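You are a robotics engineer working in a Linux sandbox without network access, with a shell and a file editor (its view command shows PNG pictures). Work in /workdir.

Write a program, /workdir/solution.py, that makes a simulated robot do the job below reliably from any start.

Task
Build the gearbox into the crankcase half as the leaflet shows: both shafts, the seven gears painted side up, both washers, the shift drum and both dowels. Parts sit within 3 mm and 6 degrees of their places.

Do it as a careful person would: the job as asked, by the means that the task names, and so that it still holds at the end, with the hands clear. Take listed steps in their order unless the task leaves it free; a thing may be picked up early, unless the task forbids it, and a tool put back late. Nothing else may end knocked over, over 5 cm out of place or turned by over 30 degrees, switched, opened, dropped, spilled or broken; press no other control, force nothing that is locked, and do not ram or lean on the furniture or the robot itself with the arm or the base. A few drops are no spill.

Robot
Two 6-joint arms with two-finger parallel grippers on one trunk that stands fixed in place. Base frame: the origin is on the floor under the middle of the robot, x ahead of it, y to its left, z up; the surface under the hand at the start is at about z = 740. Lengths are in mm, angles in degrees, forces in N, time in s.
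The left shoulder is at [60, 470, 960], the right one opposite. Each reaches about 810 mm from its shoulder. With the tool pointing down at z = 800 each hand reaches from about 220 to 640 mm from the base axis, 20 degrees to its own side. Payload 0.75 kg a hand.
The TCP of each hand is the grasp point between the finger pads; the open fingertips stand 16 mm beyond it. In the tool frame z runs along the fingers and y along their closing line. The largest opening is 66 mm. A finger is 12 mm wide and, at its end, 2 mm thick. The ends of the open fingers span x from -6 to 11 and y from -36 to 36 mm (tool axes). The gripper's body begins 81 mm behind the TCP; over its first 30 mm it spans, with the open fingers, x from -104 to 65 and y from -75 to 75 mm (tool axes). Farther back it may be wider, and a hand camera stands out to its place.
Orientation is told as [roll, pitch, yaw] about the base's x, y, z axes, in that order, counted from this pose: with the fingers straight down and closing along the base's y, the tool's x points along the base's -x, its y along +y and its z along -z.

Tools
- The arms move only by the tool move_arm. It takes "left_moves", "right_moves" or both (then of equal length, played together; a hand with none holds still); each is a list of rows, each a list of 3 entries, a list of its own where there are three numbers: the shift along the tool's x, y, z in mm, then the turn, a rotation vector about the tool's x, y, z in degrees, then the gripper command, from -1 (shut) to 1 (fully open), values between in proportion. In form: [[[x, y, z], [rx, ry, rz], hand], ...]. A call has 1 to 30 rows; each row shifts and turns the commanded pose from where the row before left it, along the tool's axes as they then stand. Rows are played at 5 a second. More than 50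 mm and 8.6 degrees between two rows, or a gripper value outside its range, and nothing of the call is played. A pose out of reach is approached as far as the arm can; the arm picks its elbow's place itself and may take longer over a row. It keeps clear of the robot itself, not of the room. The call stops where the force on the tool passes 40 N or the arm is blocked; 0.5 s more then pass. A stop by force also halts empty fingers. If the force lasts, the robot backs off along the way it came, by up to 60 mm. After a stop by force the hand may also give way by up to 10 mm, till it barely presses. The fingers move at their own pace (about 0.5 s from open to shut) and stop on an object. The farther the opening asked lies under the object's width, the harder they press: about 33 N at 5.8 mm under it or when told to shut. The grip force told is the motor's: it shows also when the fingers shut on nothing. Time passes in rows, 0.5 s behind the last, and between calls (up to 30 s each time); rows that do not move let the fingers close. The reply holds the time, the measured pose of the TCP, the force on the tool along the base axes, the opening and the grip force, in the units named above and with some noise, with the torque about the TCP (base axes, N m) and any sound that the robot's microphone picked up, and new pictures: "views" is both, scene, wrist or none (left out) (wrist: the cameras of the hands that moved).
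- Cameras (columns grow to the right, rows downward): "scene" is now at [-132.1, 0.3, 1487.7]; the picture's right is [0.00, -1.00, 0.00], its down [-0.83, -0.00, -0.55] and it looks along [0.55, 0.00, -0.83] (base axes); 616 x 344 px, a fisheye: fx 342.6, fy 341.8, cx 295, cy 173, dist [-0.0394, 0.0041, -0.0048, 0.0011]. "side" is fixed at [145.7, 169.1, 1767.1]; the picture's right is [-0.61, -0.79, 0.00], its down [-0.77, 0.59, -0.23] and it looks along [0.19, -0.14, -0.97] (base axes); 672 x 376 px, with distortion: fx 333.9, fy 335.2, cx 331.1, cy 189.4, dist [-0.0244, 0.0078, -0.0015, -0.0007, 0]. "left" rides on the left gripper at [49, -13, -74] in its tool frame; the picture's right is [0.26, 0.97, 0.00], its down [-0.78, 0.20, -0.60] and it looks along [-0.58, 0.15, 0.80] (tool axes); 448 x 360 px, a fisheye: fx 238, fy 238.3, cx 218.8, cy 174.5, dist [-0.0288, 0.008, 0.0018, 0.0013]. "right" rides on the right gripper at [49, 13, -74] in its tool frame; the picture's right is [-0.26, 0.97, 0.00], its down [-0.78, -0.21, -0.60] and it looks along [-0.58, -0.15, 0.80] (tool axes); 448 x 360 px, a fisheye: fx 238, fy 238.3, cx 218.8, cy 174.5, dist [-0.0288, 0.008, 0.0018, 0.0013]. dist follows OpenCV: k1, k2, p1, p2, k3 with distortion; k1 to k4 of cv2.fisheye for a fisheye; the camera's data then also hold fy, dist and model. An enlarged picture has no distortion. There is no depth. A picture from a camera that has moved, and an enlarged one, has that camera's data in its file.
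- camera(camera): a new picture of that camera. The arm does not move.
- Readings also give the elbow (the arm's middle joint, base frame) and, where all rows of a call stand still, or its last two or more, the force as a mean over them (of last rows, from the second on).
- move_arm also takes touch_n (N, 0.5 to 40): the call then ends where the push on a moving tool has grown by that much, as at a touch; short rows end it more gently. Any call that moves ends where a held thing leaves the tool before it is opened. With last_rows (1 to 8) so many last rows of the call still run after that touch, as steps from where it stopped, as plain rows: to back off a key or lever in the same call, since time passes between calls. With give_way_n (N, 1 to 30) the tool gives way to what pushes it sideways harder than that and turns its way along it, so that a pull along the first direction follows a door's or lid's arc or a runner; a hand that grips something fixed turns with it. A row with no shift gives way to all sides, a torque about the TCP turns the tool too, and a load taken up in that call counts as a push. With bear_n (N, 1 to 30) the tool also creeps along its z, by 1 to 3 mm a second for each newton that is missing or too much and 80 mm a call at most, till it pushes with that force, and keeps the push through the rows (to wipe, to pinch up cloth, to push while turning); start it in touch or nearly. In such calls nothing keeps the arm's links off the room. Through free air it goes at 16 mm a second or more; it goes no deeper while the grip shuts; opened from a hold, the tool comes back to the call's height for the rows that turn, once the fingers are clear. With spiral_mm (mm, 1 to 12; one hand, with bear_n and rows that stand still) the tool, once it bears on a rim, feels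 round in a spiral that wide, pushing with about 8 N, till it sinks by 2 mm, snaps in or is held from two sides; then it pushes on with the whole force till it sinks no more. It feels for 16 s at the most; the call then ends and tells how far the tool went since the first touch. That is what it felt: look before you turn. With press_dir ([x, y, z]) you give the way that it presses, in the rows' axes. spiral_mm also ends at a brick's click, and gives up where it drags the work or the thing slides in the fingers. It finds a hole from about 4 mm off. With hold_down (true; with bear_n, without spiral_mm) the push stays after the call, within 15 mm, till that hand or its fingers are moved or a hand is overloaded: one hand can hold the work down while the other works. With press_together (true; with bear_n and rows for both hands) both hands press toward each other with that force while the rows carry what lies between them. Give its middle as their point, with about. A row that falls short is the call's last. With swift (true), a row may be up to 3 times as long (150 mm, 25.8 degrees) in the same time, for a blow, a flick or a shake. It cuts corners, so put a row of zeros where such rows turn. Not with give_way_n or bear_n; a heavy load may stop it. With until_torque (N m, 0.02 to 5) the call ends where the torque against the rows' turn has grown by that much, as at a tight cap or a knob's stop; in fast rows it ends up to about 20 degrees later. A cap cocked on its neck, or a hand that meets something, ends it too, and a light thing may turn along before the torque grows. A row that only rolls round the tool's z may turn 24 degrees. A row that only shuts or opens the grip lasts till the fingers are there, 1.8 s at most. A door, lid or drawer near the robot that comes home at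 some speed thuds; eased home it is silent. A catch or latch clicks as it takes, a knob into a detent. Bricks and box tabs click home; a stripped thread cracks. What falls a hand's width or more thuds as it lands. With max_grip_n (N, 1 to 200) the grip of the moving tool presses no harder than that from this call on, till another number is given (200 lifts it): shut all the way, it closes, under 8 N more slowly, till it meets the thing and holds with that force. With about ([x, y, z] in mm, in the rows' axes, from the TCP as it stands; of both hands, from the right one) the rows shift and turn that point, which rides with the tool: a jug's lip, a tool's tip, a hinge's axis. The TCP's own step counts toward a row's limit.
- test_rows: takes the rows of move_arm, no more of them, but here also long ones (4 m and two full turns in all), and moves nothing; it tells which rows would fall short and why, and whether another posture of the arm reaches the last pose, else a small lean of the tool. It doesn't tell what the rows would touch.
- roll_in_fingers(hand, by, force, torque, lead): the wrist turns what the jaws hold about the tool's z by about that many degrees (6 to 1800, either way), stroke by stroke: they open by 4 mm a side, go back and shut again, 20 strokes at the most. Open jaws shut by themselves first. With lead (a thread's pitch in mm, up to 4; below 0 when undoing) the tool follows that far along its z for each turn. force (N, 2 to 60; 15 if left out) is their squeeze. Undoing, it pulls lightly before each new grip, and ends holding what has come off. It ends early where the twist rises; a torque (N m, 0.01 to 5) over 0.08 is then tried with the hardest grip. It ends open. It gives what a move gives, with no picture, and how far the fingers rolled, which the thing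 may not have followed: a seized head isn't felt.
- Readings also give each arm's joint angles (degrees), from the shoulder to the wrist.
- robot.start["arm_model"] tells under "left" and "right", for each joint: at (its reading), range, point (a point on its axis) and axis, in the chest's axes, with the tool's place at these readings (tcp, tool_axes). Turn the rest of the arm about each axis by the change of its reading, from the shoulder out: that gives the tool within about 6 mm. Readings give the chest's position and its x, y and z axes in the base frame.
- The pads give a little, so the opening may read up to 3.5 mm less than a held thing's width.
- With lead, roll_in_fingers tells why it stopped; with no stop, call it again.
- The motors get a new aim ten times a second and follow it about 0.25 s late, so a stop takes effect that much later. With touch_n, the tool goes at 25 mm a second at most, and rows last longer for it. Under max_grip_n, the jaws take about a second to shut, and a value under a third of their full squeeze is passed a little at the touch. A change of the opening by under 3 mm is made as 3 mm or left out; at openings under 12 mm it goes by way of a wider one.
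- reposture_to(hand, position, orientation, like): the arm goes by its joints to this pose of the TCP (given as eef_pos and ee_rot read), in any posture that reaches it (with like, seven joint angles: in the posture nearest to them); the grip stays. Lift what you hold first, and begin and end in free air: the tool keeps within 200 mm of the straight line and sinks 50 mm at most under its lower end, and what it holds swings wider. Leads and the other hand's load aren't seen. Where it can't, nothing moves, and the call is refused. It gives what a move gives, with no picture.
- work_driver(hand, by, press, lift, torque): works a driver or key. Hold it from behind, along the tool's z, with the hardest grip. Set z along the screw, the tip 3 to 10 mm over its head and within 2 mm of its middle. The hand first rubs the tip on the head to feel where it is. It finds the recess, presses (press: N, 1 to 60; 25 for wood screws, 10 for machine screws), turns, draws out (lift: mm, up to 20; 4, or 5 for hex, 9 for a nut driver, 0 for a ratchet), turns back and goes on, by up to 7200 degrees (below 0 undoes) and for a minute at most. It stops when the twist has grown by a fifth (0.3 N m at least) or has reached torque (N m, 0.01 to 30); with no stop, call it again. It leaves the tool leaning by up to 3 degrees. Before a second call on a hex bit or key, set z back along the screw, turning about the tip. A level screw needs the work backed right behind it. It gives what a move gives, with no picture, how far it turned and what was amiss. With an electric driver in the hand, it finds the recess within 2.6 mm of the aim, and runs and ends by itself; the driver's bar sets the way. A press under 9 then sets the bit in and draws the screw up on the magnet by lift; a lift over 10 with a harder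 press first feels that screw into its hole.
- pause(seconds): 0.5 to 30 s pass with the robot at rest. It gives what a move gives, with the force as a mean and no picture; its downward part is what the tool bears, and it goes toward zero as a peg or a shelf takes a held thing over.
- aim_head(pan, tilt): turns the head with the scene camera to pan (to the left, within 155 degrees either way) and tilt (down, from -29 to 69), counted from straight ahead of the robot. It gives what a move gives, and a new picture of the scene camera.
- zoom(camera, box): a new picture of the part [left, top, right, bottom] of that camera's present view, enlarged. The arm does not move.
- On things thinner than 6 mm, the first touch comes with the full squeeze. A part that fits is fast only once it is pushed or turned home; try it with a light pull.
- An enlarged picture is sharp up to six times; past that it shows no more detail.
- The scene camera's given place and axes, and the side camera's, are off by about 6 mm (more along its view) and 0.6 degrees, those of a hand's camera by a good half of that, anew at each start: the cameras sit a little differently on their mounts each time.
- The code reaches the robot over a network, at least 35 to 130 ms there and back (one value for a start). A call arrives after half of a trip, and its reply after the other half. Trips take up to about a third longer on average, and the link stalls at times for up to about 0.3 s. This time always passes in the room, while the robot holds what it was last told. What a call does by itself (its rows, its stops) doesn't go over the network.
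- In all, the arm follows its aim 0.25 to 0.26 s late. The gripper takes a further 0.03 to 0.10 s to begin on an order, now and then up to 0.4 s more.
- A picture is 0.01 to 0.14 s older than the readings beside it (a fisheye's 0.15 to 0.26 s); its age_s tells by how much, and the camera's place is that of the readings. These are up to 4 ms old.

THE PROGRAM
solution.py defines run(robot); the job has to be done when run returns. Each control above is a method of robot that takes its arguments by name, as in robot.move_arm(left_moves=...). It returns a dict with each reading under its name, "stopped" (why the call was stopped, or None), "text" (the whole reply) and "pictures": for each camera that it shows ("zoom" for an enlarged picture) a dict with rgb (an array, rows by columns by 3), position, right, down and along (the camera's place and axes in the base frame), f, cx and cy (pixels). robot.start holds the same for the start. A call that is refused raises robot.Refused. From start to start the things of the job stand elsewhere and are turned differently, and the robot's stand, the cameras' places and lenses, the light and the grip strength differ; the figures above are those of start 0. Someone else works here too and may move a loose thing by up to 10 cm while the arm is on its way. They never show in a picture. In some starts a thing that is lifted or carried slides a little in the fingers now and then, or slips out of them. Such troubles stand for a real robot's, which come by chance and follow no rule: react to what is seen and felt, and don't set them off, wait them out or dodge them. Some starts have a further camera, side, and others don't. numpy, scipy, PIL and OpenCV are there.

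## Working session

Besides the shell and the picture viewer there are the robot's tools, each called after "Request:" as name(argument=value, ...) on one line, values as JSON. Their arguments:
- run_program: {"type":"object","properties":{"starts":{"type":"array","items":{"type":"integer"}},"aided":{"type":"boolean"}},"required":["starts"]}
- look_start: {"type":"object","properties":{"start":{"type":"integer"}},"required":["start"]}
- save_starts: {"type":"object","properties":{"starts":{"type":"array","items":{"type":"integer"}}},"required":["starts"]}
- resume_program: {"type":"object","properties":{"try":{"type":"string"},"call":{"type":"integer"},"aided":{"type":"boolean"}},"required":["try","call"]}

Start 0 reads:
time_s: 0.0
left_eef_pos: [334.6, 116.2, 1003.7]
left_ee_rot: [0.6, 0.4, 0.0]
left_wrist_force: [0.2, 0.4, -0.7]
left_torque: [-0.01, -0.01, 0.0]
left_width: 66.0
left_grip_force: 0.1
left_joint angles: [52.2, 18.4, 0.0, 75.8, 0.0, 86.5, 52.1]
left_elbow: [153.0, 350.0, 1226.1]
right_eef_pos: [314.4, -163.3, 1059.9]
right_ee_rot: [-0.5, 0.5, 0.0]
right_wrist_force: [-0.3, -0.4, 0.3]
right_torque: [0.02, -0.03, -0.03]
right_width: 66.0
right_grip_force: 0.1
right_joint angles: [50.3, 8.1, 0.0, 79.9, 0.1, 92.8, 50.2]
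right_elbow: [125.2, -391.8, 1248.9]
chest position: [-0.1, 0.1, 960.0]
chest axes: [[1.0, 0.0, 0.0], [0.0, 1.0, 0.0], [0.0, 0.0, 1.0]]
head pan, tilt: [0.2, 56.3]
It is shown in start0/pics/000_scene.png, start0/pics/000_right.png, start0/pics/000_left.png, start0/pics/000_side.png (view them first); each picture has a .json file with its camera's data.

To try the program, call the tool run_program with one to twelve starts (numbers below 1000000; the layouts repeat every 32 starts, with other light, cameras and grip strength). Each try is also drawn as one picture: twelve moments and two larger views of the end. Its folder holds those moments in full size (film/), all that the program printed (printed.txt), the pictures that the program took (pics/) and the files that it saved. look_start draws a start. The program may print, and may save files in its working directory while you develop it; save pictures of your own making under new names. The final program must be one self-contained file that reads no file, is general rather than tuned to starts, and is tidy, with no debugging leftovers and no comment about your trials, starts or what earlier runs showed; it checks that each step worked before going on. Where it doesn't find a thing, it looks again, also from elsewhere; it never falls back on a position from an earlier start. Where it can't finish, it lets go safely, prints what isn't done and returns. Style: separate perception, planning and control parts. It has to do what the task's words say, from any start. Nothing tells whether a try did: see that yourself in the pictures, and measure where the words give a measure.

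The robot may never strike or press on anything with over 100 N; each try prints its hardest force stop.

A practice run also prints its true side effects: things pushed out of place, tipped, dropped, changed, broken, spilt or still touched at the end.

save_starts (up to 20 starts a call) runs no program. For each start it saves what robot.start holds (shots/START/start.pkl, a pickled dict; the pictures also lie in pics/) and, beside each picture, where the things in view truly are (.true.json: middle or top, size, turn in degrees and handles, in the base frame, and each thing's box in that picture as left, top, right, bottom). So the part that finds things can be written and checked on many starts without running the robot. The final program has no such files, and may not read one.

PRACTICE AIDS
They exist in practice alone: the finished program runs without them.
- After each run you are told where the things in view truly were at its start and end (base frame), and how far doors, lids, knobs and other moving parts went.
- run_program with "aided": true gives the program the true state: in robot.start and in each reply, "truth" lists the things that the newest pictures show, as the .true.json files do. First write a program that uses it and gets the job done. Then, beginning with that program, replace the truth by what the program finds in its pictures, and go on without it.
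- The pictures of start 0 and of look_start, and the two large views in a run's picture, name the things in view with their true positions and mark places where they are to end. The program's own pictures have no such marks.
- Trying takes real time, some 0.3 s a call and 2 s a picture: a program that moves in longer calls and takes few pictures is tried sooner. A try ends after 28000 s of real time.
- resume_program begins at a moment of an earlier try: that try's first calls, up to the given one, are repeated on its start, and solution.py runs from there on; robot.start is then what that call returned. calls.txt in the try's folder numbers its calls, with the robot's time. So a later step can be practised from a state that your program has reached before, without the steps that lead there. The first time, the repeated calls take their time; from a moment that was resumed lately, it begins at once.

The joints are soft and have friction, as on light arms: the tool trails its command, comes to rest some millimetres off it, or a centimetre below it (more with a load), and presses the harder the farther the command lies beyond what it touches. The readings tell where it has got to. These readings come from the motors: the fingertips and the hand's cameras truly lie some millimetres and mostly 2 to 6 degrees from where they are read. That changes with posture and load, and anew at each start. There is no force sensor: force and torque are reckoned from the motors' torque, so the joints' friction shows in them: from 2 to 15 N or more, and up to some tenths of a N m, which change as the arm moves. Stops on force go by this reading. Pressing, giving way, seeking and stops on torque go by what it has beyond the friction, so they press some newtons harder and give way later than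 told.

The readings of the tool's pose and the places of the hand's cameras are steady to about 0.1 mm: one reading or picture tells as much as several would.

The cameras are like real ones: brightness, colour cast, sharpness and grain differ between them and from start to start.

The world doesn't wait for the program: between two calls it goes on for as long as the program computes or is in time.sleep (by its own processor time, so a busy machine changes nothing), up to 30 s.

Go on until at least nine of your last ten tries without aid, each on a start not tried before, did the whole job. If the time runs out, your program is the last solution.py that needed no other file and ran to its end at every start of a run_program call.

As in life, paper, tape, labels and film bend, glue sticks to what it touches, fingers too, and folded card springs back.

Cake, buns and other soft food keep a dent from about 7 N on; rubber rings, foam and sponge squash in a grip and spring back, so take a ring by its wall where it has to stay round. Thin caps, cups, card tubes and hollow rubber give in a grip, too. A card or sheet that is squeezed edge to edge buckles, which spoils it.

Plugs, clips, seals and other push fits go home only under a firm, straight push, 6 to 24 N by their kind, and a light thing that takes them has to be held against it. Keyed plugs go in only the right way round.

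```bash
cd /workdir; ls -laR . | head -60; nproc; free -g; python3 -c "import sys, numpy, scipy, cv2, PIL; print(sys.version, numpy.__version__, scipy.__version__, cv2.__version__, PIL.__version__)"; pip list 2>/dev/null
```

```text
.:
total 16
drwxr-xr-x  4 agent agent 4096 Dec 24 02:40 .
drwxr-xr-x 22 root  root  4096 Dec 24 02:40 ..
drwxr-xr-x  2 agent agent 4096 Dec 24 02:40 pics
drwxr-xr-x  3 agent agent 4096 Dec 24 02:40 start0

./pics:
total 8
drwxr-xr-x 2 agent agent 4096 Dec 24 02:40 .
drwxr-xr-x 4 agent agent 4096 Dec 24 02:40 ..

./start0:
total 12
drwxr-xr-x 3 agent agent 4096 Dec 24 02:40 .
drwxr-xr-x 4 agent agent 4096 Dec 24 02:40 ..
drwxr-xr-x 2 agent agent 4096 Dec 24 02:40 pics

./start0/pics:
total 1332
drwxr-xr-x 2 agent agent   4096 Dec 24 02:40 .
drwxr-xr-x 3 agent agent   4096 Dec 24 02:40 ..
-rw-r--r-- 1 agent agent    269 Jan  1  1970 000_left.json
-rw-r--r-- 1 agent agent 250297 Jan  1  1970 000_left.png
-rw-r--r-- 1 agent agent    273 Jan  1  1970 000_right.json
-rw-r--r-- 1 agent agent 292563 Jan  1  1970 000_right.png
-rw-r--r-- 1 agent agent    267 Jan  1  1970 000_scene.json
-rw-r--r-- 1 agent agent 354523 Jan  1  1970 000_scene.png
-rw-r--r-- 1 agent agent    277 Jan  1  1970 000_side.json
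-rw-r--r-- 1 agent agent 430207 Jan  1  1970 000_side.png
2
               total        used        free      shared  buff/cache   available
Mem:               3           0           3           0           0           3
Swap:              0           0           0
3.13.15 (main, Aug  5 2026, 12:25:43) [GCC 15.3.0] 2.3.5 1.16.1 4.12.0 12.3.0
```

View /workdir/start0/pics/000_scene.png

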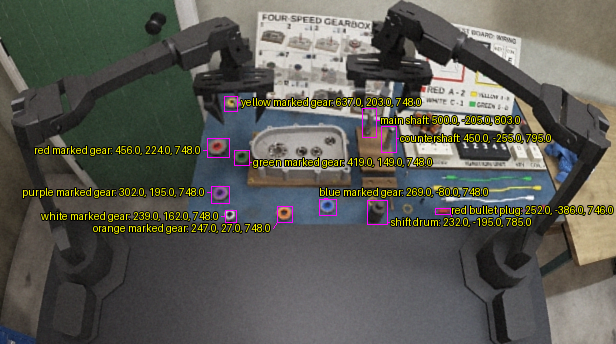

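View /workdir/start0/pics/000_right.png

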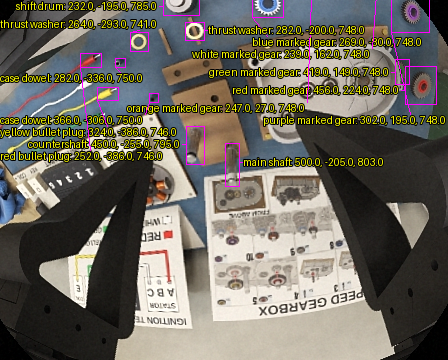

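View /workdir/start0/pics/000_left.png

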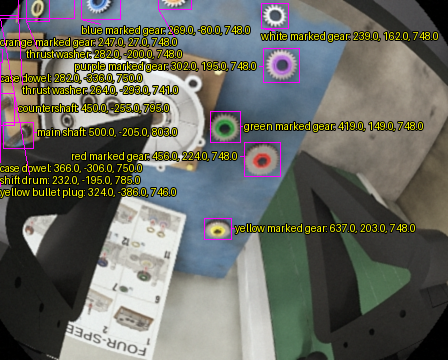

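View /workdir/start0/pics/000_side.png

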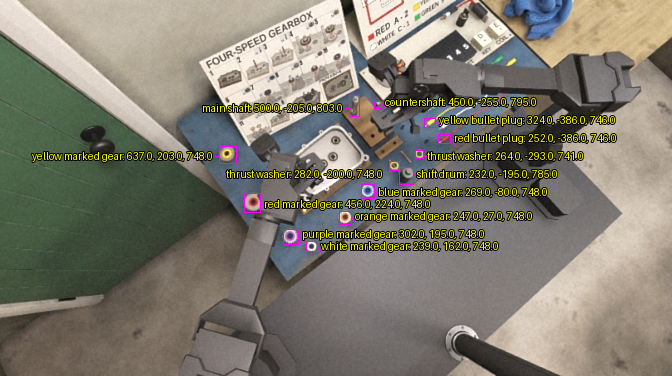

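Request:
save_starts(starts=[0,1,2,3,4,5,6,7,8,9,10,11,12,13,14,15])

```text
shots/0: start.pkl, pics/000_scene.true.json, pics/000_right.true.json, pics/000_left.true.json, pics/000_side.true.json
shots/1: start.pkl, pics/000_scene.true.json, pics/000_right.true.json, pics/000_left.true.json, pics/000_side.true.json
shots/2: start.pkl, pics/000_scene.true.json, pics/000_right.true.json, pics/000_left.true.json, pics/000_side.true.json
shots/3: start.pkl, pics/000_scene.true.json, pics/000_right.true.json, pics/000_left.true.json, pics/000_side.true.json
shots/4: start.pkl, pics/000_scene.true.json, pics/000_right.true.json, pics/000_left.true.json, pics/000_side.true.json
shots/5: start.pkl, pics/000_scene.true.json, pics/000_right.true.json, pics/000_left.true.json, pics/000_side.true.json
shots/6: start.pkl, pics/000_scene.true.json, pics/000_right.true.json, pics/000_left.true.json, pics/000_side.true.json
shots/7: start.pkl, pics/000_scene.true.json, pics/000_right.true.json, pics/000_left.true.json, pics/000_side.true.json
shots/8: start.pkl, pics/000_scene.true.json, pics/000_right.true.json, pics/000_left.true.json, pics/000_side.true.json
shots/9: start.pkl, pics/000_scene.true.json, pics/000_right.true.json, pics/000_left.true.json, pics/000_side.true.json
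shots/10: start.pkl, pics/000_scene.true.json, pics/000_right.true.json, pics/000_left.true.json, pics/000_side.true.json
shots/11: start.pkl, pics/000_scene.true.json, pics/000_right.true.json, pics/000_left.true.json, pics/000_side.true.json
shots/12: start.pkl, pics/000_scene.true.json, pics/000_right.true.json, pics/000_left.true.json, pics/000_side.true.json
shots/13: start.pkl, pics/000_scene.true.json, pics/000_right.true.json, pics/000_left.true.json, pics/000_side.true.json
shots/14: start.pkl, pics/000_scene.true.json, pics/000_right.true.json, pics/000_left.true.json, pics/000_side.true.json
shots/15: start.pkl, pics/000_scene.true.json, pics/000_right.true.json, pics/000_left.true.json, pics/000_side.true.json
```

```bash
cd /workdir; cat start0/pics/*.json; ls -R shots | head -40
```

```text
{"position": [285.9, 103.4, 1078.8], "right": [-0.2562, 0.9665, 0.0117], "down": [0.7799, 0.1995, 0.5933], "along": [0.5712, 0.1611, -0.8049], "f": 238.0, "cx": 218.8, "cy": 174.5, "fy": 238.3, "dist": [-0.0288, 0.008, 0.0018, 0.0013], "model": "fisheye", "age_s": 0.2}{"position": [265.4, -150.7, 1133.6], "right": [0.2549, 0.9669, -0.0108], "down": [0.7804, -0.1991, 0.5928], "along": [0.571, -0.1596, -0.8053], "f": 238.0, "cx": 218.8, "cy": 174.5, "fy": 238.3, "dist": [-0.0288, 0.008, 0.0018, 0.0013], "model": "fisheye", "age_s": 0.234}{"position": [-132.1, 0.3, 1487.7], "right": [0.0036, -1.0, 0.0], "down": [-0.8321, -0.003, -0.5546], "along": [0.5546, 0.002, -0.8321], "f": 342.6, "cx": 295.0, "cy": 173.0, "fy": 341.8, "dist": [-0.0394, 0.0041, -0.0048, 0.0011], "model": "fisheye", "age_s": 0.169}{"position": [145.7, 169.1, 1767.1], "right": [-0.6068, -0.7949, 0.0], "down": [-0.7727, 0.5899, -0.2346], "along": [0.1865, -0.1424, -0.9721], "f": 333.9, "cx": 331.1, "cy":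 189.4, "fy": 335.2, "dist": [-0.0244, 0.0078, -0.0015, -0.0007, 0], "model": "radial", "age_s": 0.128}shots:
0
1
10
11
12
13
14
15
2
3
4
5
6
7
8
9

shots/0:
pics
start.pkl

shots/0/pics:
000_left.json
000_left.png
000_left.true.json
000_right.json
000_right.png
000_right.true.json
000_scene.json
000_scene.png
000_scene.true.json
000_side.json
000_side.png
000_side.true.json

shots/1:
pics
start.pkl
```

```bash
cd /workdir; for f in shots/0/pics/*.true.json; do echo $f; cat $f; echo; done; python3 -c "
import pickle
s=pickle.load(open('shots/0/start.pkl','rb'))
for k,v in s.items():
    if k=='pictures':
        for n,p in v.items(): print(n,{a:(b if a!='rgb' else b.shape) for a,b in p.items()})
    else: print(k,repr(v))
"
```

```text
shots/0/pics/000_left.true.json
{"time_s": 0.0, "things": [{"name": "main shaft", "centre": [500.0, -205.0, 803.0], "size": [21.0, 21.0, 118.0], "yaw": 90.0, "tilt": 0, "foot_top_z": [744.0, 862.0], "box": [3, 122, 33, 148]}, {"name": "countershaft", "centre": [450.0, -255.0, 795.0], "size": [25.0, 25.0, 102.0], "yaw": 90.0, "tilt": 0, "foot_top_z": [744.0, 846.0], "box": [-26, 93, 14, 125]}, {"name": "red marked gear", "centre": [456.0, 224.0, 748.0], "size": [56.0, 56.0, 15.0], "yaw": 156.0, "tilt": 0, "foot_top_z": [740.0, 755.0], "box": [244, 142, 280, 176]}, {"name": "yellow marked gear", "centre": [637.0, 203.0, 748.0], "size": [49.0, 49.0, 15.0], "yaw": -73.0, "tilt": 0, "foot_top_z": [740.0, 755.0], "box": [204, 218, 231, 239]}, {"name": "green marked gear", "centre": [419.0, 149.0, 748.0], "size": [42.0, 42.0, 15.0], "yaw": -180.0, "tilt": 0, "foot_top_z": [740.0, 755.0], "box": [210, 111, 240, 142]}, {"name": "blue marked gear", "centre": [269.0, -80.0, 748.0], "size": [36.0, 36.0, 15.0], "yaw": -63.0, "tilt": 0, "foot_top_z":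 [740.0, 755.0], "box": [81, -18, 120, 19]}, {"name": "white marked gear", "centre": [239.0, 162.0, 748.0], "size": [27.0, 27.0, 15.0], "yaw": 0.0, "tilt": 0, "foot_top_z": [740.0, 755.0], "box": [261, 3, 288, 28]}, {"name": "orange marked gear", "centre": [247.0, 27.0, 748.0], "size": [34.0, 34.0, 15.0], "yaw": -61.0, "tilt": 0, "foot_top_z": [740.0, 755.0], "box": [158, -21, 191, 9]}, {"name": "purple marked gear", "centre": [302.0, 195.0, 748.0], "size": [41.0, 41.0, 15.0], "yaw": 158.0, "tilt": 0, "foot_top_z": [740.0, 755.0], "box": [263, 48, 299, 82]}, {"name": "thrust washer", "centre": [282.0, -200.0, 748.0], "size": [28.0, 27.0, 2.0], "yaw": 90.0, "tilt": 0, "foot_top_z": [747.0, 749.0], "box": [26, -5, 49, 21]}, {"name": "case dowel", "centre": [282.0, -336.0, 750.0], "size": [10.0, 10.0, 20.0], "yaw": 117.0, "tilt": 0, "foot_top_z": [740.0, 760.0], "box": [-16, 4, -4, 18]}, {"name": "thrust washer", "centre": [264.0, -293.0, 741.0], "size": [28.0, 27.0, 2.0], "yaw": 56.0, "tilt": 0, "foot_top_z": [740.0, 742.0], "box": [-6, -14, 18, 15]}, {"name": "case dowel", "centre": [366.0, -306.0, 750.0], "size": [10.0, 10.0, 20.0], "yaw": 103.0, "tilt": 0, "foot_top_z": [740.0, 760.0], "box": [-12, 49, 2, 62]}, {"name": "shift drum", "centre": [232.0, -195.0, 785.0], "size": [35.0, 35.0, 91.0], "yaw": 158.0, "tilt": 0, "foot_top_z": [740.0, 831.0], "box": [-16, -64, 74, 18]}, {"name": "yellow bullet plug", "centre": [324.0, -386.0, 746.0], "size": [12.0, 12.0, 40.0], "yaw": 0.0, "tilt": 90, "foot_top_z": [738.0, 753.0], "box": [-23, 31, -18, 37]}, {"name": "red bullet plug", "centre": [252.0, -386.0, 746.0], "size": [12.0, 12.0, 40.0], "yaw": 0.0, "tilt": 90, "foot_top_z": [738.0, 753.0]}]}
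shots/0/pics/000_right.true.json
{"time_s": 0.0, "things": [{"name": "main shaft", "centre": [500.0, -205.0, 803.0], "size": [21.0, 21.0, 118.0], "yaw": 90.0, "tilt": 0, "foot_top_z": [744.0, 862.0], "box": [225, 143, 239, 186]}, {"name": "countershaft", "centre": [450.0, -255.0, 795.0], "size": [25.0, 25.0, 102.0], "yaw": 90.0, "tilt": 0, "foot_top_z": [744.0, 846.0], "box": [186, 126, 204, 164]}, {"name": "red marked gear", "centre": [456.0, 224.0, 748.0], "size": [56.0, 56.0, 15.0], "yaw": 156.0, "tilt": 0, "foot_top_z": [740.0, 755.0], "box": [405, 66, 436, 104]}, {"name": "yellow marked gear", "centre": [637.0, 203.0, 748.0], "size": [49.0, 49.0, 15.0], "yaw": -73.0, "tilt": 0, "foot_top_z": [740.0, 755.0]}, {"name": "green marked gear", "centre": [419.0, 149.0, 748.0], "size": [42.0, 42.0, 15.0], "yaw": -180.0, "tilt": 0, "foot_top_z": [740.0, 755.0], "box": [395, 59, 409, 84]}, {"name": "blue marked gear", "centre": [269.0, -80.0, 748.0], "size": [36.0, 36.0, 15.0], "yaw": -63.0, "tilt": 0, "foot_top_z": [740.0, 755.0], "box": [252, -10, 283, 17]}, {"name": "white marked gear", "centre": [239.0, 162.0, 748.0], "size": [27.0, 27.0, 15.0], "yaw": 0.0, "tilt": 0, "foot_top_z": [740.0, 755.0], "box": [376, -39, 410, -6]}, {"name": "orange marked gear", "centre": [247.0, 27.0, 748.0], "size": [34.0, 34.0, 15.0], "yaw": -61.0, "tilt": 0, "foot_top_z": [740.0, 755.0], "box": [311, -33, 346, -2]}, {"name": "purple marked gear", "centre": [302.0, 195.0, 748.0], "size": [41.0, 41.0, 15.0], "yaw": 158.0, "tilt": 0, "foot_top_z": [740.0, 755.0], "box": [391, -9, 429, 32]}, {"name": "thrust washer", "centre": [282.0, -200.0, 748.0], "size": [28.0, 27.0, 2.0], "yaw": 90.0, "tilt": 0, "foot_top_z": [747.0, 749.0], "box": [185, 22, 204, 40]}, {"name": "case dowel", "centre": [282.0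, -336.0, 750.0], "size": [10.0, 10.0, 20.0], "yaw": 117.0, "tilt": 0, "foot_top_z": [740.0, 760.0], "box": [115, 58, 125, 67]}, {"name": "thrust washer", "centre": [264.0, -293.0, 741.0], "size": [28.0, 27.0, 2.0], "yaw": 56.0, "tilt": 0, "foot_top_z": [740.0, 742.0], "box": [130, 32, 148, 51]}, {"name": "case dowel", "centre": [366.0, -306.0, 750.0], "size": [10.0, 10.0, 20.0], "yaw": 103.0, "tilt": 0, "foot_top_z": [740.0, 760.0], "box": [149, 93, 158, 102]}, {"name": "shift drum", "centre": [232.0, -195.0, 785.0], "size": [35.0, 35.0, 91.0], "yaw": 158.0, "tilt": 0, "foot_top_z": [740.0, 831.0], "box": [163, -13, 199, 15]}, {"name": "yellow bullet plug", "centre": [324.0, -386.0, 746.0], "size": [12.0, 12.0, 40.0], "yaw": 0.0, "tilt": 90, "foot_top_z": [738.0, 753.0], "box": [97, 87, 118, 100]}, {"name": "red bullet plug", "centre": [252.0, -386.0, 746.0], "size": [12.0, 12.0, 40.0], "yaw": 0.0, "tilt": 90, "foot_top_z": [738.0, 753.0], "box": [80, 53, 101, 67]}]}
shots/0/pics/000_scene.true.json
{"time_s": 0.0, "things": [{"name": "main shaft", "centre": [500.0, -205.0, 803.0], "size": [21.0, 21.0, 118.0], "yaw": 90.0, "tilt": 0, "foot_top_z": [744.0, 862.0], "box": [362, 108, 376, 137]}, {"name": "countershaft", "centre": [450.0, -255.0, 795.0], "size": [25.0, 25.0, 102.0], "yaw": 90.0, "tilt": 0, "foot_top_z": [744.0, 846.0], "box": [381, 126, 396, 152]}, {"name": "red marked gear", "centre": [456.0, 224.0, 748.0], "size": [56.0, 56.0, 15.0], "yaw": 156.0, "tilt": 0, "foot_top_z": [740.0, 755.0], "box": [207, 138, 229, 157]}, {"name": "yellow marked gear", "centre": [637.0, 203.0, 748.0], "size": [49.0, 49.0, 15.0], "yaw": -73.0, "tilt": 0, "foot_top_z": [740.0, 755.0], "box": [224, 96, 237, 111]}, {"name": "green marked gear", "centre": [419.0, 149.0, 748.0], "size":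 [42.0, 42.0, 15.0], "yaw": -180.0, "tilt": 0, "foot_top_z": [740.0, 755.0], "box": [234, 150, 249, 165]}, {"name": "blue marked gear", "centre": [269.0, -80.0, 748.0], "size": [36.0, 36.0, 15.0], "yaw": -63.0, "tilt": 0, "foot_top_z": [740.0, 755.0], "box": [319, 199, 336, 215]}, {"name": "white marked gear", "centre": [239.0, 162.0, 748.0], "size": [27.0, 27.0, 15.0], "yaw": 0.0, "tilt": 0, "foot_top_z": [740.0, 755.0], "box": [225, 210, 236, 222]}, {"name": "orange marked gear", "centre": [247.0, 27.0, 748.0], "size": [34.0, 34.0, 15.0], "yaw": -61.0, "tilt": 0, "foot_top_z": [740.0, 755.0], "box": [277, 206, 292, 222]}, {"name": "purple marked gear", "centre": [302.0, 195.0, 748.0], "size": [41.0, 41.0, 15.0], "yaw": 158.0, "tilt": 0, "foot_top_z": [740.0, 755.0], "box": [211, 186, 229, 203]}, {"name": "thrust washer", "centre": [282.0, -200.0, 748.0], "size": [28.0, 27.0, 2.0], "yaw": 90.0, "tilt": 0, "foot_top_z": [747.0, 749.0]}, {"name": "case dowel", "centre": [282.0, -336.0, 750.0], "size": [10.0, 10.0, 20.0], "yaw": 117.0, "tilt": 0, "foot_top_z": [740.0, 760.0]}, {"name": "thrust washer", "centre": [264.0, -293.0, 741.0], "size": [28.0, 27.0, 2.0], "yaw": 56.0, "tilt": 0, "foot_top_z": [740.0, 742.0]}, {"name": "case dowel", "centre": [366.0, -306.0, 750.0], "size": [10.0, 10.0, 20.0], "yaw": 103.0, "tilt": 0, "foot_top_z": [740.0, 760.0]}, {"name": "shift drum", "centre": [232.0, -195.0, 785.0], "size": [35.0, 35.0, 91.0], "yaw": 158.0, "tilt": 0, "foot_top_z": [740.0, 831.0], "box": [367, 200, 387, 224]}, {"name": "yellow bullet plug", "centre": [324.0, -386.0, 746.0], "size": [12.0, 12.0, 40.0], "yaw": 0.0, "tilt": 90, "foot_top_z": [738.0, 753.0]}, {"name": "red bullet plug", "centre": [252.0, -386.0, 746.0], "size": [12.0, 12.0, 40.0], "yaw": 0.0, "tilt":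 90, "foot_top_z": [738.0, 753.0], "box": [435, 208, 450, 214]}]}
shots/0/pics/000_side.true.json
{"time_s": 0.0, "things": [{"name": "main shaft", "centre": [500.0, -205.0, 803.0], "size": [21.0, 21.0, 118.0], "yaw": 90.0, "tilt": 0, "foot_top_z": [744.0, 862.0], "box": [349, 95, 359, 116]}, {"name": "countershaft", "centre": [450.0, -255.0, 795.0], "size": [25.0, 25.0, 102.0], "yaw": 90.0, "tilt": 0, "foot_top_z": [744.0, 846.0], "box": [374, 101, 381, 108]}, {"name": "red marked gear", "centre": [456.0, 224.0, 748.0], "size": [56.0, 56.0, 15.0], "yaw": 156.0, "tilt": 0, "foot_top_z": [740.0, 755.0], "box": [244, 193, 260, 212]}, {"name": "yellow marked gear", "centre": [637.0, 203.0, 748.0], "size": [49.0, 49.0, 15.0], "yaw": -73.0, "tilt": 0, "foot_top_z": [740.0, 755.0], "box": [219, 146, 236, 163]}, {"name": "green marked gear", "centre": [419.0, 149.0, 748.0], "size": [42.0, 42.0, 15.0], "yaw": -180.0, "tilt": 0, "foot_top_z": [740.0, 755.0]}, {"name": "blue marked gear", "centre": [269.0, -80.0, 748.0], "size": [36.0, 36.0, 15.0], "yaw": -63.0, "tilt": 0, "foot_top_z": [740.0, 755.0], "box": [361, 184, 374, 198]}, {"name": "white marked gear", "centre": [239.0, 162.0, 748.0], "size": [27.0, 27.0, 15.0], "yaw": 0.0, "tilt": 0, "foot_top_z": [740.0, 755.0], "box": [306, 241, 317, 251]}, {"name": "orange marked gear", "centre": [247.0, 27.0, 748.0], "size": [34.0, 34.0, 15.0], "yaw": -61.0, "tilt": 0, "foot_top_z": [740.0, 755.0], "box": [339, 211, 351, 224]}, {"name": "purple marked gear", "centre": [302.0, 195.0, 748.0], "size": [41.0, 41.0, 15.0], "yaw": 158.0, "tilt": 0, "foot_top_z": [740.0, 755.0], "box": [283, 229, 298, 244]}, {"name": "thrust washer", "centre": [282.0, -200.0, 748.0], "size": [28.0, 27.0, 2.0], "yaw": 90.0, "tilt": 0, "foot_top_z": [747.0, 749.0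], "box": [389, 161, 399, 170]}, {"name": "case dowel", "centre": [282.0, -336.0, 750.0], "size": [10.0, 10.0, 20.0], "yaw": 117.0, "tilt": 0, "foot_top_z": [740.0, 760.0]}, {"name": "thrust washer", "centre": [264.0, -293.0, 741.0], "size": [28.0, 27.0, 2.0], "yaw": 56.0, "tilt": 0, "foot_top_z": [740.0, 742.0], "box": [415, 150, 423, 158]}, {"name": "case dowel", "centre": [366.0, -306.0, 750.0], "size": [10.0, 10.0, 20.0], "yaw": 103.0, "tilt": 0, "foot_top_z": [740.0, 760.0]}, {"name": "shift drum", "centre": [232.0, -195.0, 785.0], "size": [35.0, 35.0, 91.0], "yaw": 158.0, "tilt": 0, "foot_top_z": [740.0, 831.0], "box": [399, 167, 413, 184]}, {"name": "yellow bullet plug", "centre": [324.0, -386.0, 746.0], "size": [12.0, 12.0, 40.0], "yaw": 0.0, "tilt": 90, "foot_top_z": [738.0, 753.0], "box": [424, 118, 435, 127]}, {"name": "red bullet plug", "centre": [252.0, -386.0, 746.0], "size": [12.0, 12.0, 40.0], "yaw": 0.0, "tilt": 90, "foot_top_z": [738.0, 753.0], "box": [438, 134, 450, 143]}]}
stopped None
text 'time_s: 0.0\nleft_eef_pos: [334.6, 116.2, 1003.7]\nleft_ee_rot: [0.6, 0.4, 0.0]\nleft_wrist_force: [0.2, 0.4, -0.7]\nleft_torque: [-0.01, -0.01, 0.0]\nleft_width: 66.0\nleft_grip_force: 0.1\nleft_joint angles: [52.2, 18.4, 0.0, 75.8, 0.0, 86.5, 52.1]\nleft_elbow: [153.0, 350.0, 1226.1]\nright_eef_pos: [314.4, -163.3, 1059.9]\nright_ee_rot: [-0.5, 0.5, 0.0]\nright_wrist_force: [-0.3, -0.4, 0.3]\nright_torque: [0.02, -0.03, -0.03]\nright_width: 66.0\nright_grip_force: 0.1\nright_joint angles: [50.3, 8.1, 0.0, 79.9, 0.1, 92.8, 50.2]\nright_elbow: [125.2, -391.8, 1248.9]\nchest position: [-0.1, 0.1, 960.0]\nchest axes: [[1.0, 0.0, 0.0], [0.0, 1.0, 0.0], [0.0, 0.0, 1.0]]\nhead pan, tilt: [0.2, 56.3]'
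time_s 0.0
left_eef_pos [334.6, 116.2, 1003.7]
left_ee_rot [0.6, 0.4, 0.0]
left_wrist_force [0.2, 0.4, -0.7]
left_torque [-0.01, -0.01, 0.0]
left_width 66.0
left_grip_force 0.1
left_joint angles [52.2, 18.4, 0.0, 75.8, 0.0, 86.5, 52.1]
left_elbow [153.0, 350.0, 1226.1]
right_eef_pos [314.4, -163.3, 1059.9]
right_ee_rot [-0.5, 0.5, 0.0]
right_wrist_force [-0.3, -0.4, 0.3]
right_torque [0.02, -0.03, -0.03]
right_width 66.0
right_grip_force 0.1
right_joint angles [50.3, 8.1, 0.0, 79.9, 0.1, 92.8, 50.2]
right_elbow [125.2, -391.8, 1248.9]
chest position [-0.1, 0.1, 960.0]
chest axes [[1.0, 0.0, 0.0], [0.0, 1.0, 0.0], [0.0, 0.0, 1.0]]
head pan, tilt [0.2, 56.3]
scene {'position': array([-1.3210e+02,  3.0000e-01,  1.4877e+03]), 'right': array([ 0.0036, -1.    ,  0.    ]), 'down': array([-0.8321, -0.003 , -0.5546]), 'along': array([ 0.5546,  0.002 , -0.8321]), 'f': 342.6, 'cx': 295.0, 'cy': 173.0, 'fy': 341.8, 'dist': array([-0.0394,  0.0041, -0.0048,  0.0011]), 'model': 'fisheye', 'age_s': 0.169, 'rgb': (344, 616, 3)}
right {'position': array([ 265.4, -150.7, 1133.6]), 'right': array([ 0.2549,  0.9669, -0.0108]), 'down': array([ 0.7804, -0.1991,  0.5928]), 'along': array([ 0.571 , -0.1596, -0.8053]), 'f': 238.0, 'cx': 218.8, 'cy': 174.5, 'fy': 238.3, 'dist': array([-0.0288,  0.008 ,  0.0018,  0.0013]), 'model': 'fisheye', 'age_s': 0.234, 'rgb': (360, 448, 3)}
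left {'position': array([ 285.9,  103.4, 1078.8]), 'right': array([-0.2562,  0.9665,  0.0117]), 'down': array([0.7799, 0.1995, 0.5933]), 'along': array([ 0.5712,  0.1611, -0.8049]), 'f': 238.0, 'cx': 218.8, 'cy': 174.5, 'fy': 238.3, 'dist': array([-0.0288,  0.008 ,  0.0018,  0.0013]), 'model': 'fisheye', 'age_s': 0.2, 'rgb': (360, 448, 3)}
side {'position': array([ 145.7,  169.1, 1767.1]), 'right': array([-0.6068, -0.7949,  0.    ]), 'down': array([-0.7727,  0.5899, -0.2346]), 'along': array([ 0.1865, -0.1424, -0.9721]), 'f': 333.9, 'cx': 331.1, 'cy': 189.4, 'fy': 335.2, 'dist': array([-0.0244,  0.0078, -0.0015, -0.0007,  0.    ]), 'model': 'radial', 'age_s': 0.128, 'rgb': (376, 672, 3)}
arm_model {'left': {'at': [52.19, 18.43, 0.0, 75.85, 0.0, 86.51, 52.12], 'range': [[-175.0, 175.0], [-104.0, 70.0], [0.0, 0.0], [2.0, 178.0], [-175.0, 175.0], [-105.0, 126.0], [-175.0, 175.0]], 'point': [[60.0, 470.0, -48.0], [60.0, 470.0, 0.0], [60.0, 470.0, 0.0], [152.8, 350.4, 265.8], [275.0, 192.9, 250.9], [336.2, 114.1, 243.4], [335.3, 115.2, 138.7]], 'axis': [[0.0, 0.0, -1.0], [0.79, 0.6131, 0.0], [0.0, 0.0, 0.0], [0.79, 0.6131, 0.0], [-0.6114, 0.7878, 0.0745], [0.79, 0.6131, -0.0001], [0.0084, -0.0107, 0.9999]], 'slides': [False, False, False, False, False, False, False], 'tcp': [334.6, 116.2, 43.7], 'tool_axes': [[-1.0, 0.0004, 0.0076], [0.0005, 0.9999, 0.0107], [-0.0076, 0.0107, -0.9999]]}, 'right': {'at': [50.32, 8.06, 0.0, 79.87, 0.06, 92.78, 50.25], 'range': [[-175.0, 175.0], [-104.0, 70.0], [0.0, 0.0], [2.0, 178.0], [-175.0, 175.0], [-105.0, 126.0], [-175.0, 175.0]], 'point': [[60.0, -470.0, -48.1], [60.0, -470.0, 0.0], [60.0, -470.0, 0.0], [124.5, -392.3, 288.7], [252.1, -238.4, 295.9], [315.9, -161.5, 299.5], [315.0, -162.4, 194.8]], 'axis': [[0.0, 0.0, 1.0], [-0.7696, 0.6385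, 0.0], [0.0, 0.0, 0.0], [-0.7696, 0.6385, 0.0], [0.6381, 0.7691, 0.0361], [-0.7696, 0.6385, 0.0011], [-0.0088, -0.0088, -0.9999]], 'slides': [False, False, False, False, False, False, False], 'tcp': [314.3, -163.3, 99.8], 'tool_axes': [[-1.0, -0.0005, 0.008], [-0.0005, 1.0, -0.0088], [-0.008, -0.0088, -0.9999]]}}
```

Request:
save_starts(starts=[16,17,18,19,20,21,22,23,24,25,26,27,28,29,30,31])

```text
shots/16: start.pkl, pics/000_scene.true.json, pics/000_right.true.json, pics/000_left.true.json, pics/000_side.true.json
shots/17: start.pkl, pics/000_scene.true.json, pics/000_right.true.json, pics/000_left.true.json, pics/000_side.true.json
shots/18: start.pkl, pics/000_scene.true.json, pics/000_right.true.json, pics/000_left.true.json, pics/000_side.true.json
shots/19: start.pkl, pics/000_scene.true.json, pics/000_right.true.json, pics/000_left.true.json, pics/000_side.true.json
shots/20: start.pkl, pics/000_scene.true.json, pics/000_right.true.json, pics/000_left.true.json, pics/000_side.true.json
shots/21: start.pkl, pics/000_scene.true.json, pics/000_right.true.json, pics/000_left.true.json, pics/000_side.true.json
shots/22: start.pkl, pics/000_scene.true.json, pics/000_right.true.json, pics/000_left.true.json, pics/000_side.true.json
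shots/23: start.pkl, pics/000_scene.true.json, pics/000_right.true.json, pics/000_left.true.json, pics/000_side.true.json
shots/24: start.pkl, pics/000_scene.true.json, pics/000_right.true.json, pics/000_left.true.json, pics/000_side.true.json
shots/25: start.pkl, pics/000_scene.true.json, pics/000_right.true.json, pics/000_left.true.json, pics/000_side.true.json
shots/26: start.pkl, pics/000_scene.true.json, pics/000_right.true.json, pics/000_left.true.json, pics/000_side.true.json
shots/27: start.pkl, pics/000_scene.true.json, pics/000_right.true.json, pics/000_left.true.json, pics/000_side.true.json
shots/28: start.pkl, pics/000_scene.true.json, pics/000_right.true.json, pics/000_left.true.json, pics/000_side.true.json
shots/29: start.pkl, pics/000_scene.true.json, pics/000_right.true.json, pics/000_left.true.json, pics/000_side.true.json
shots/30: start.pkl, pics/000_scene.true.json, pics/000_right.true.json, pics/000_left.true.json, pics/000_side.true.json
shots/31: start.pkl, pics/000_scene.true.json, pics/000_right.true.json, pics/000_left.true.json, pics/000_side.true.json
```

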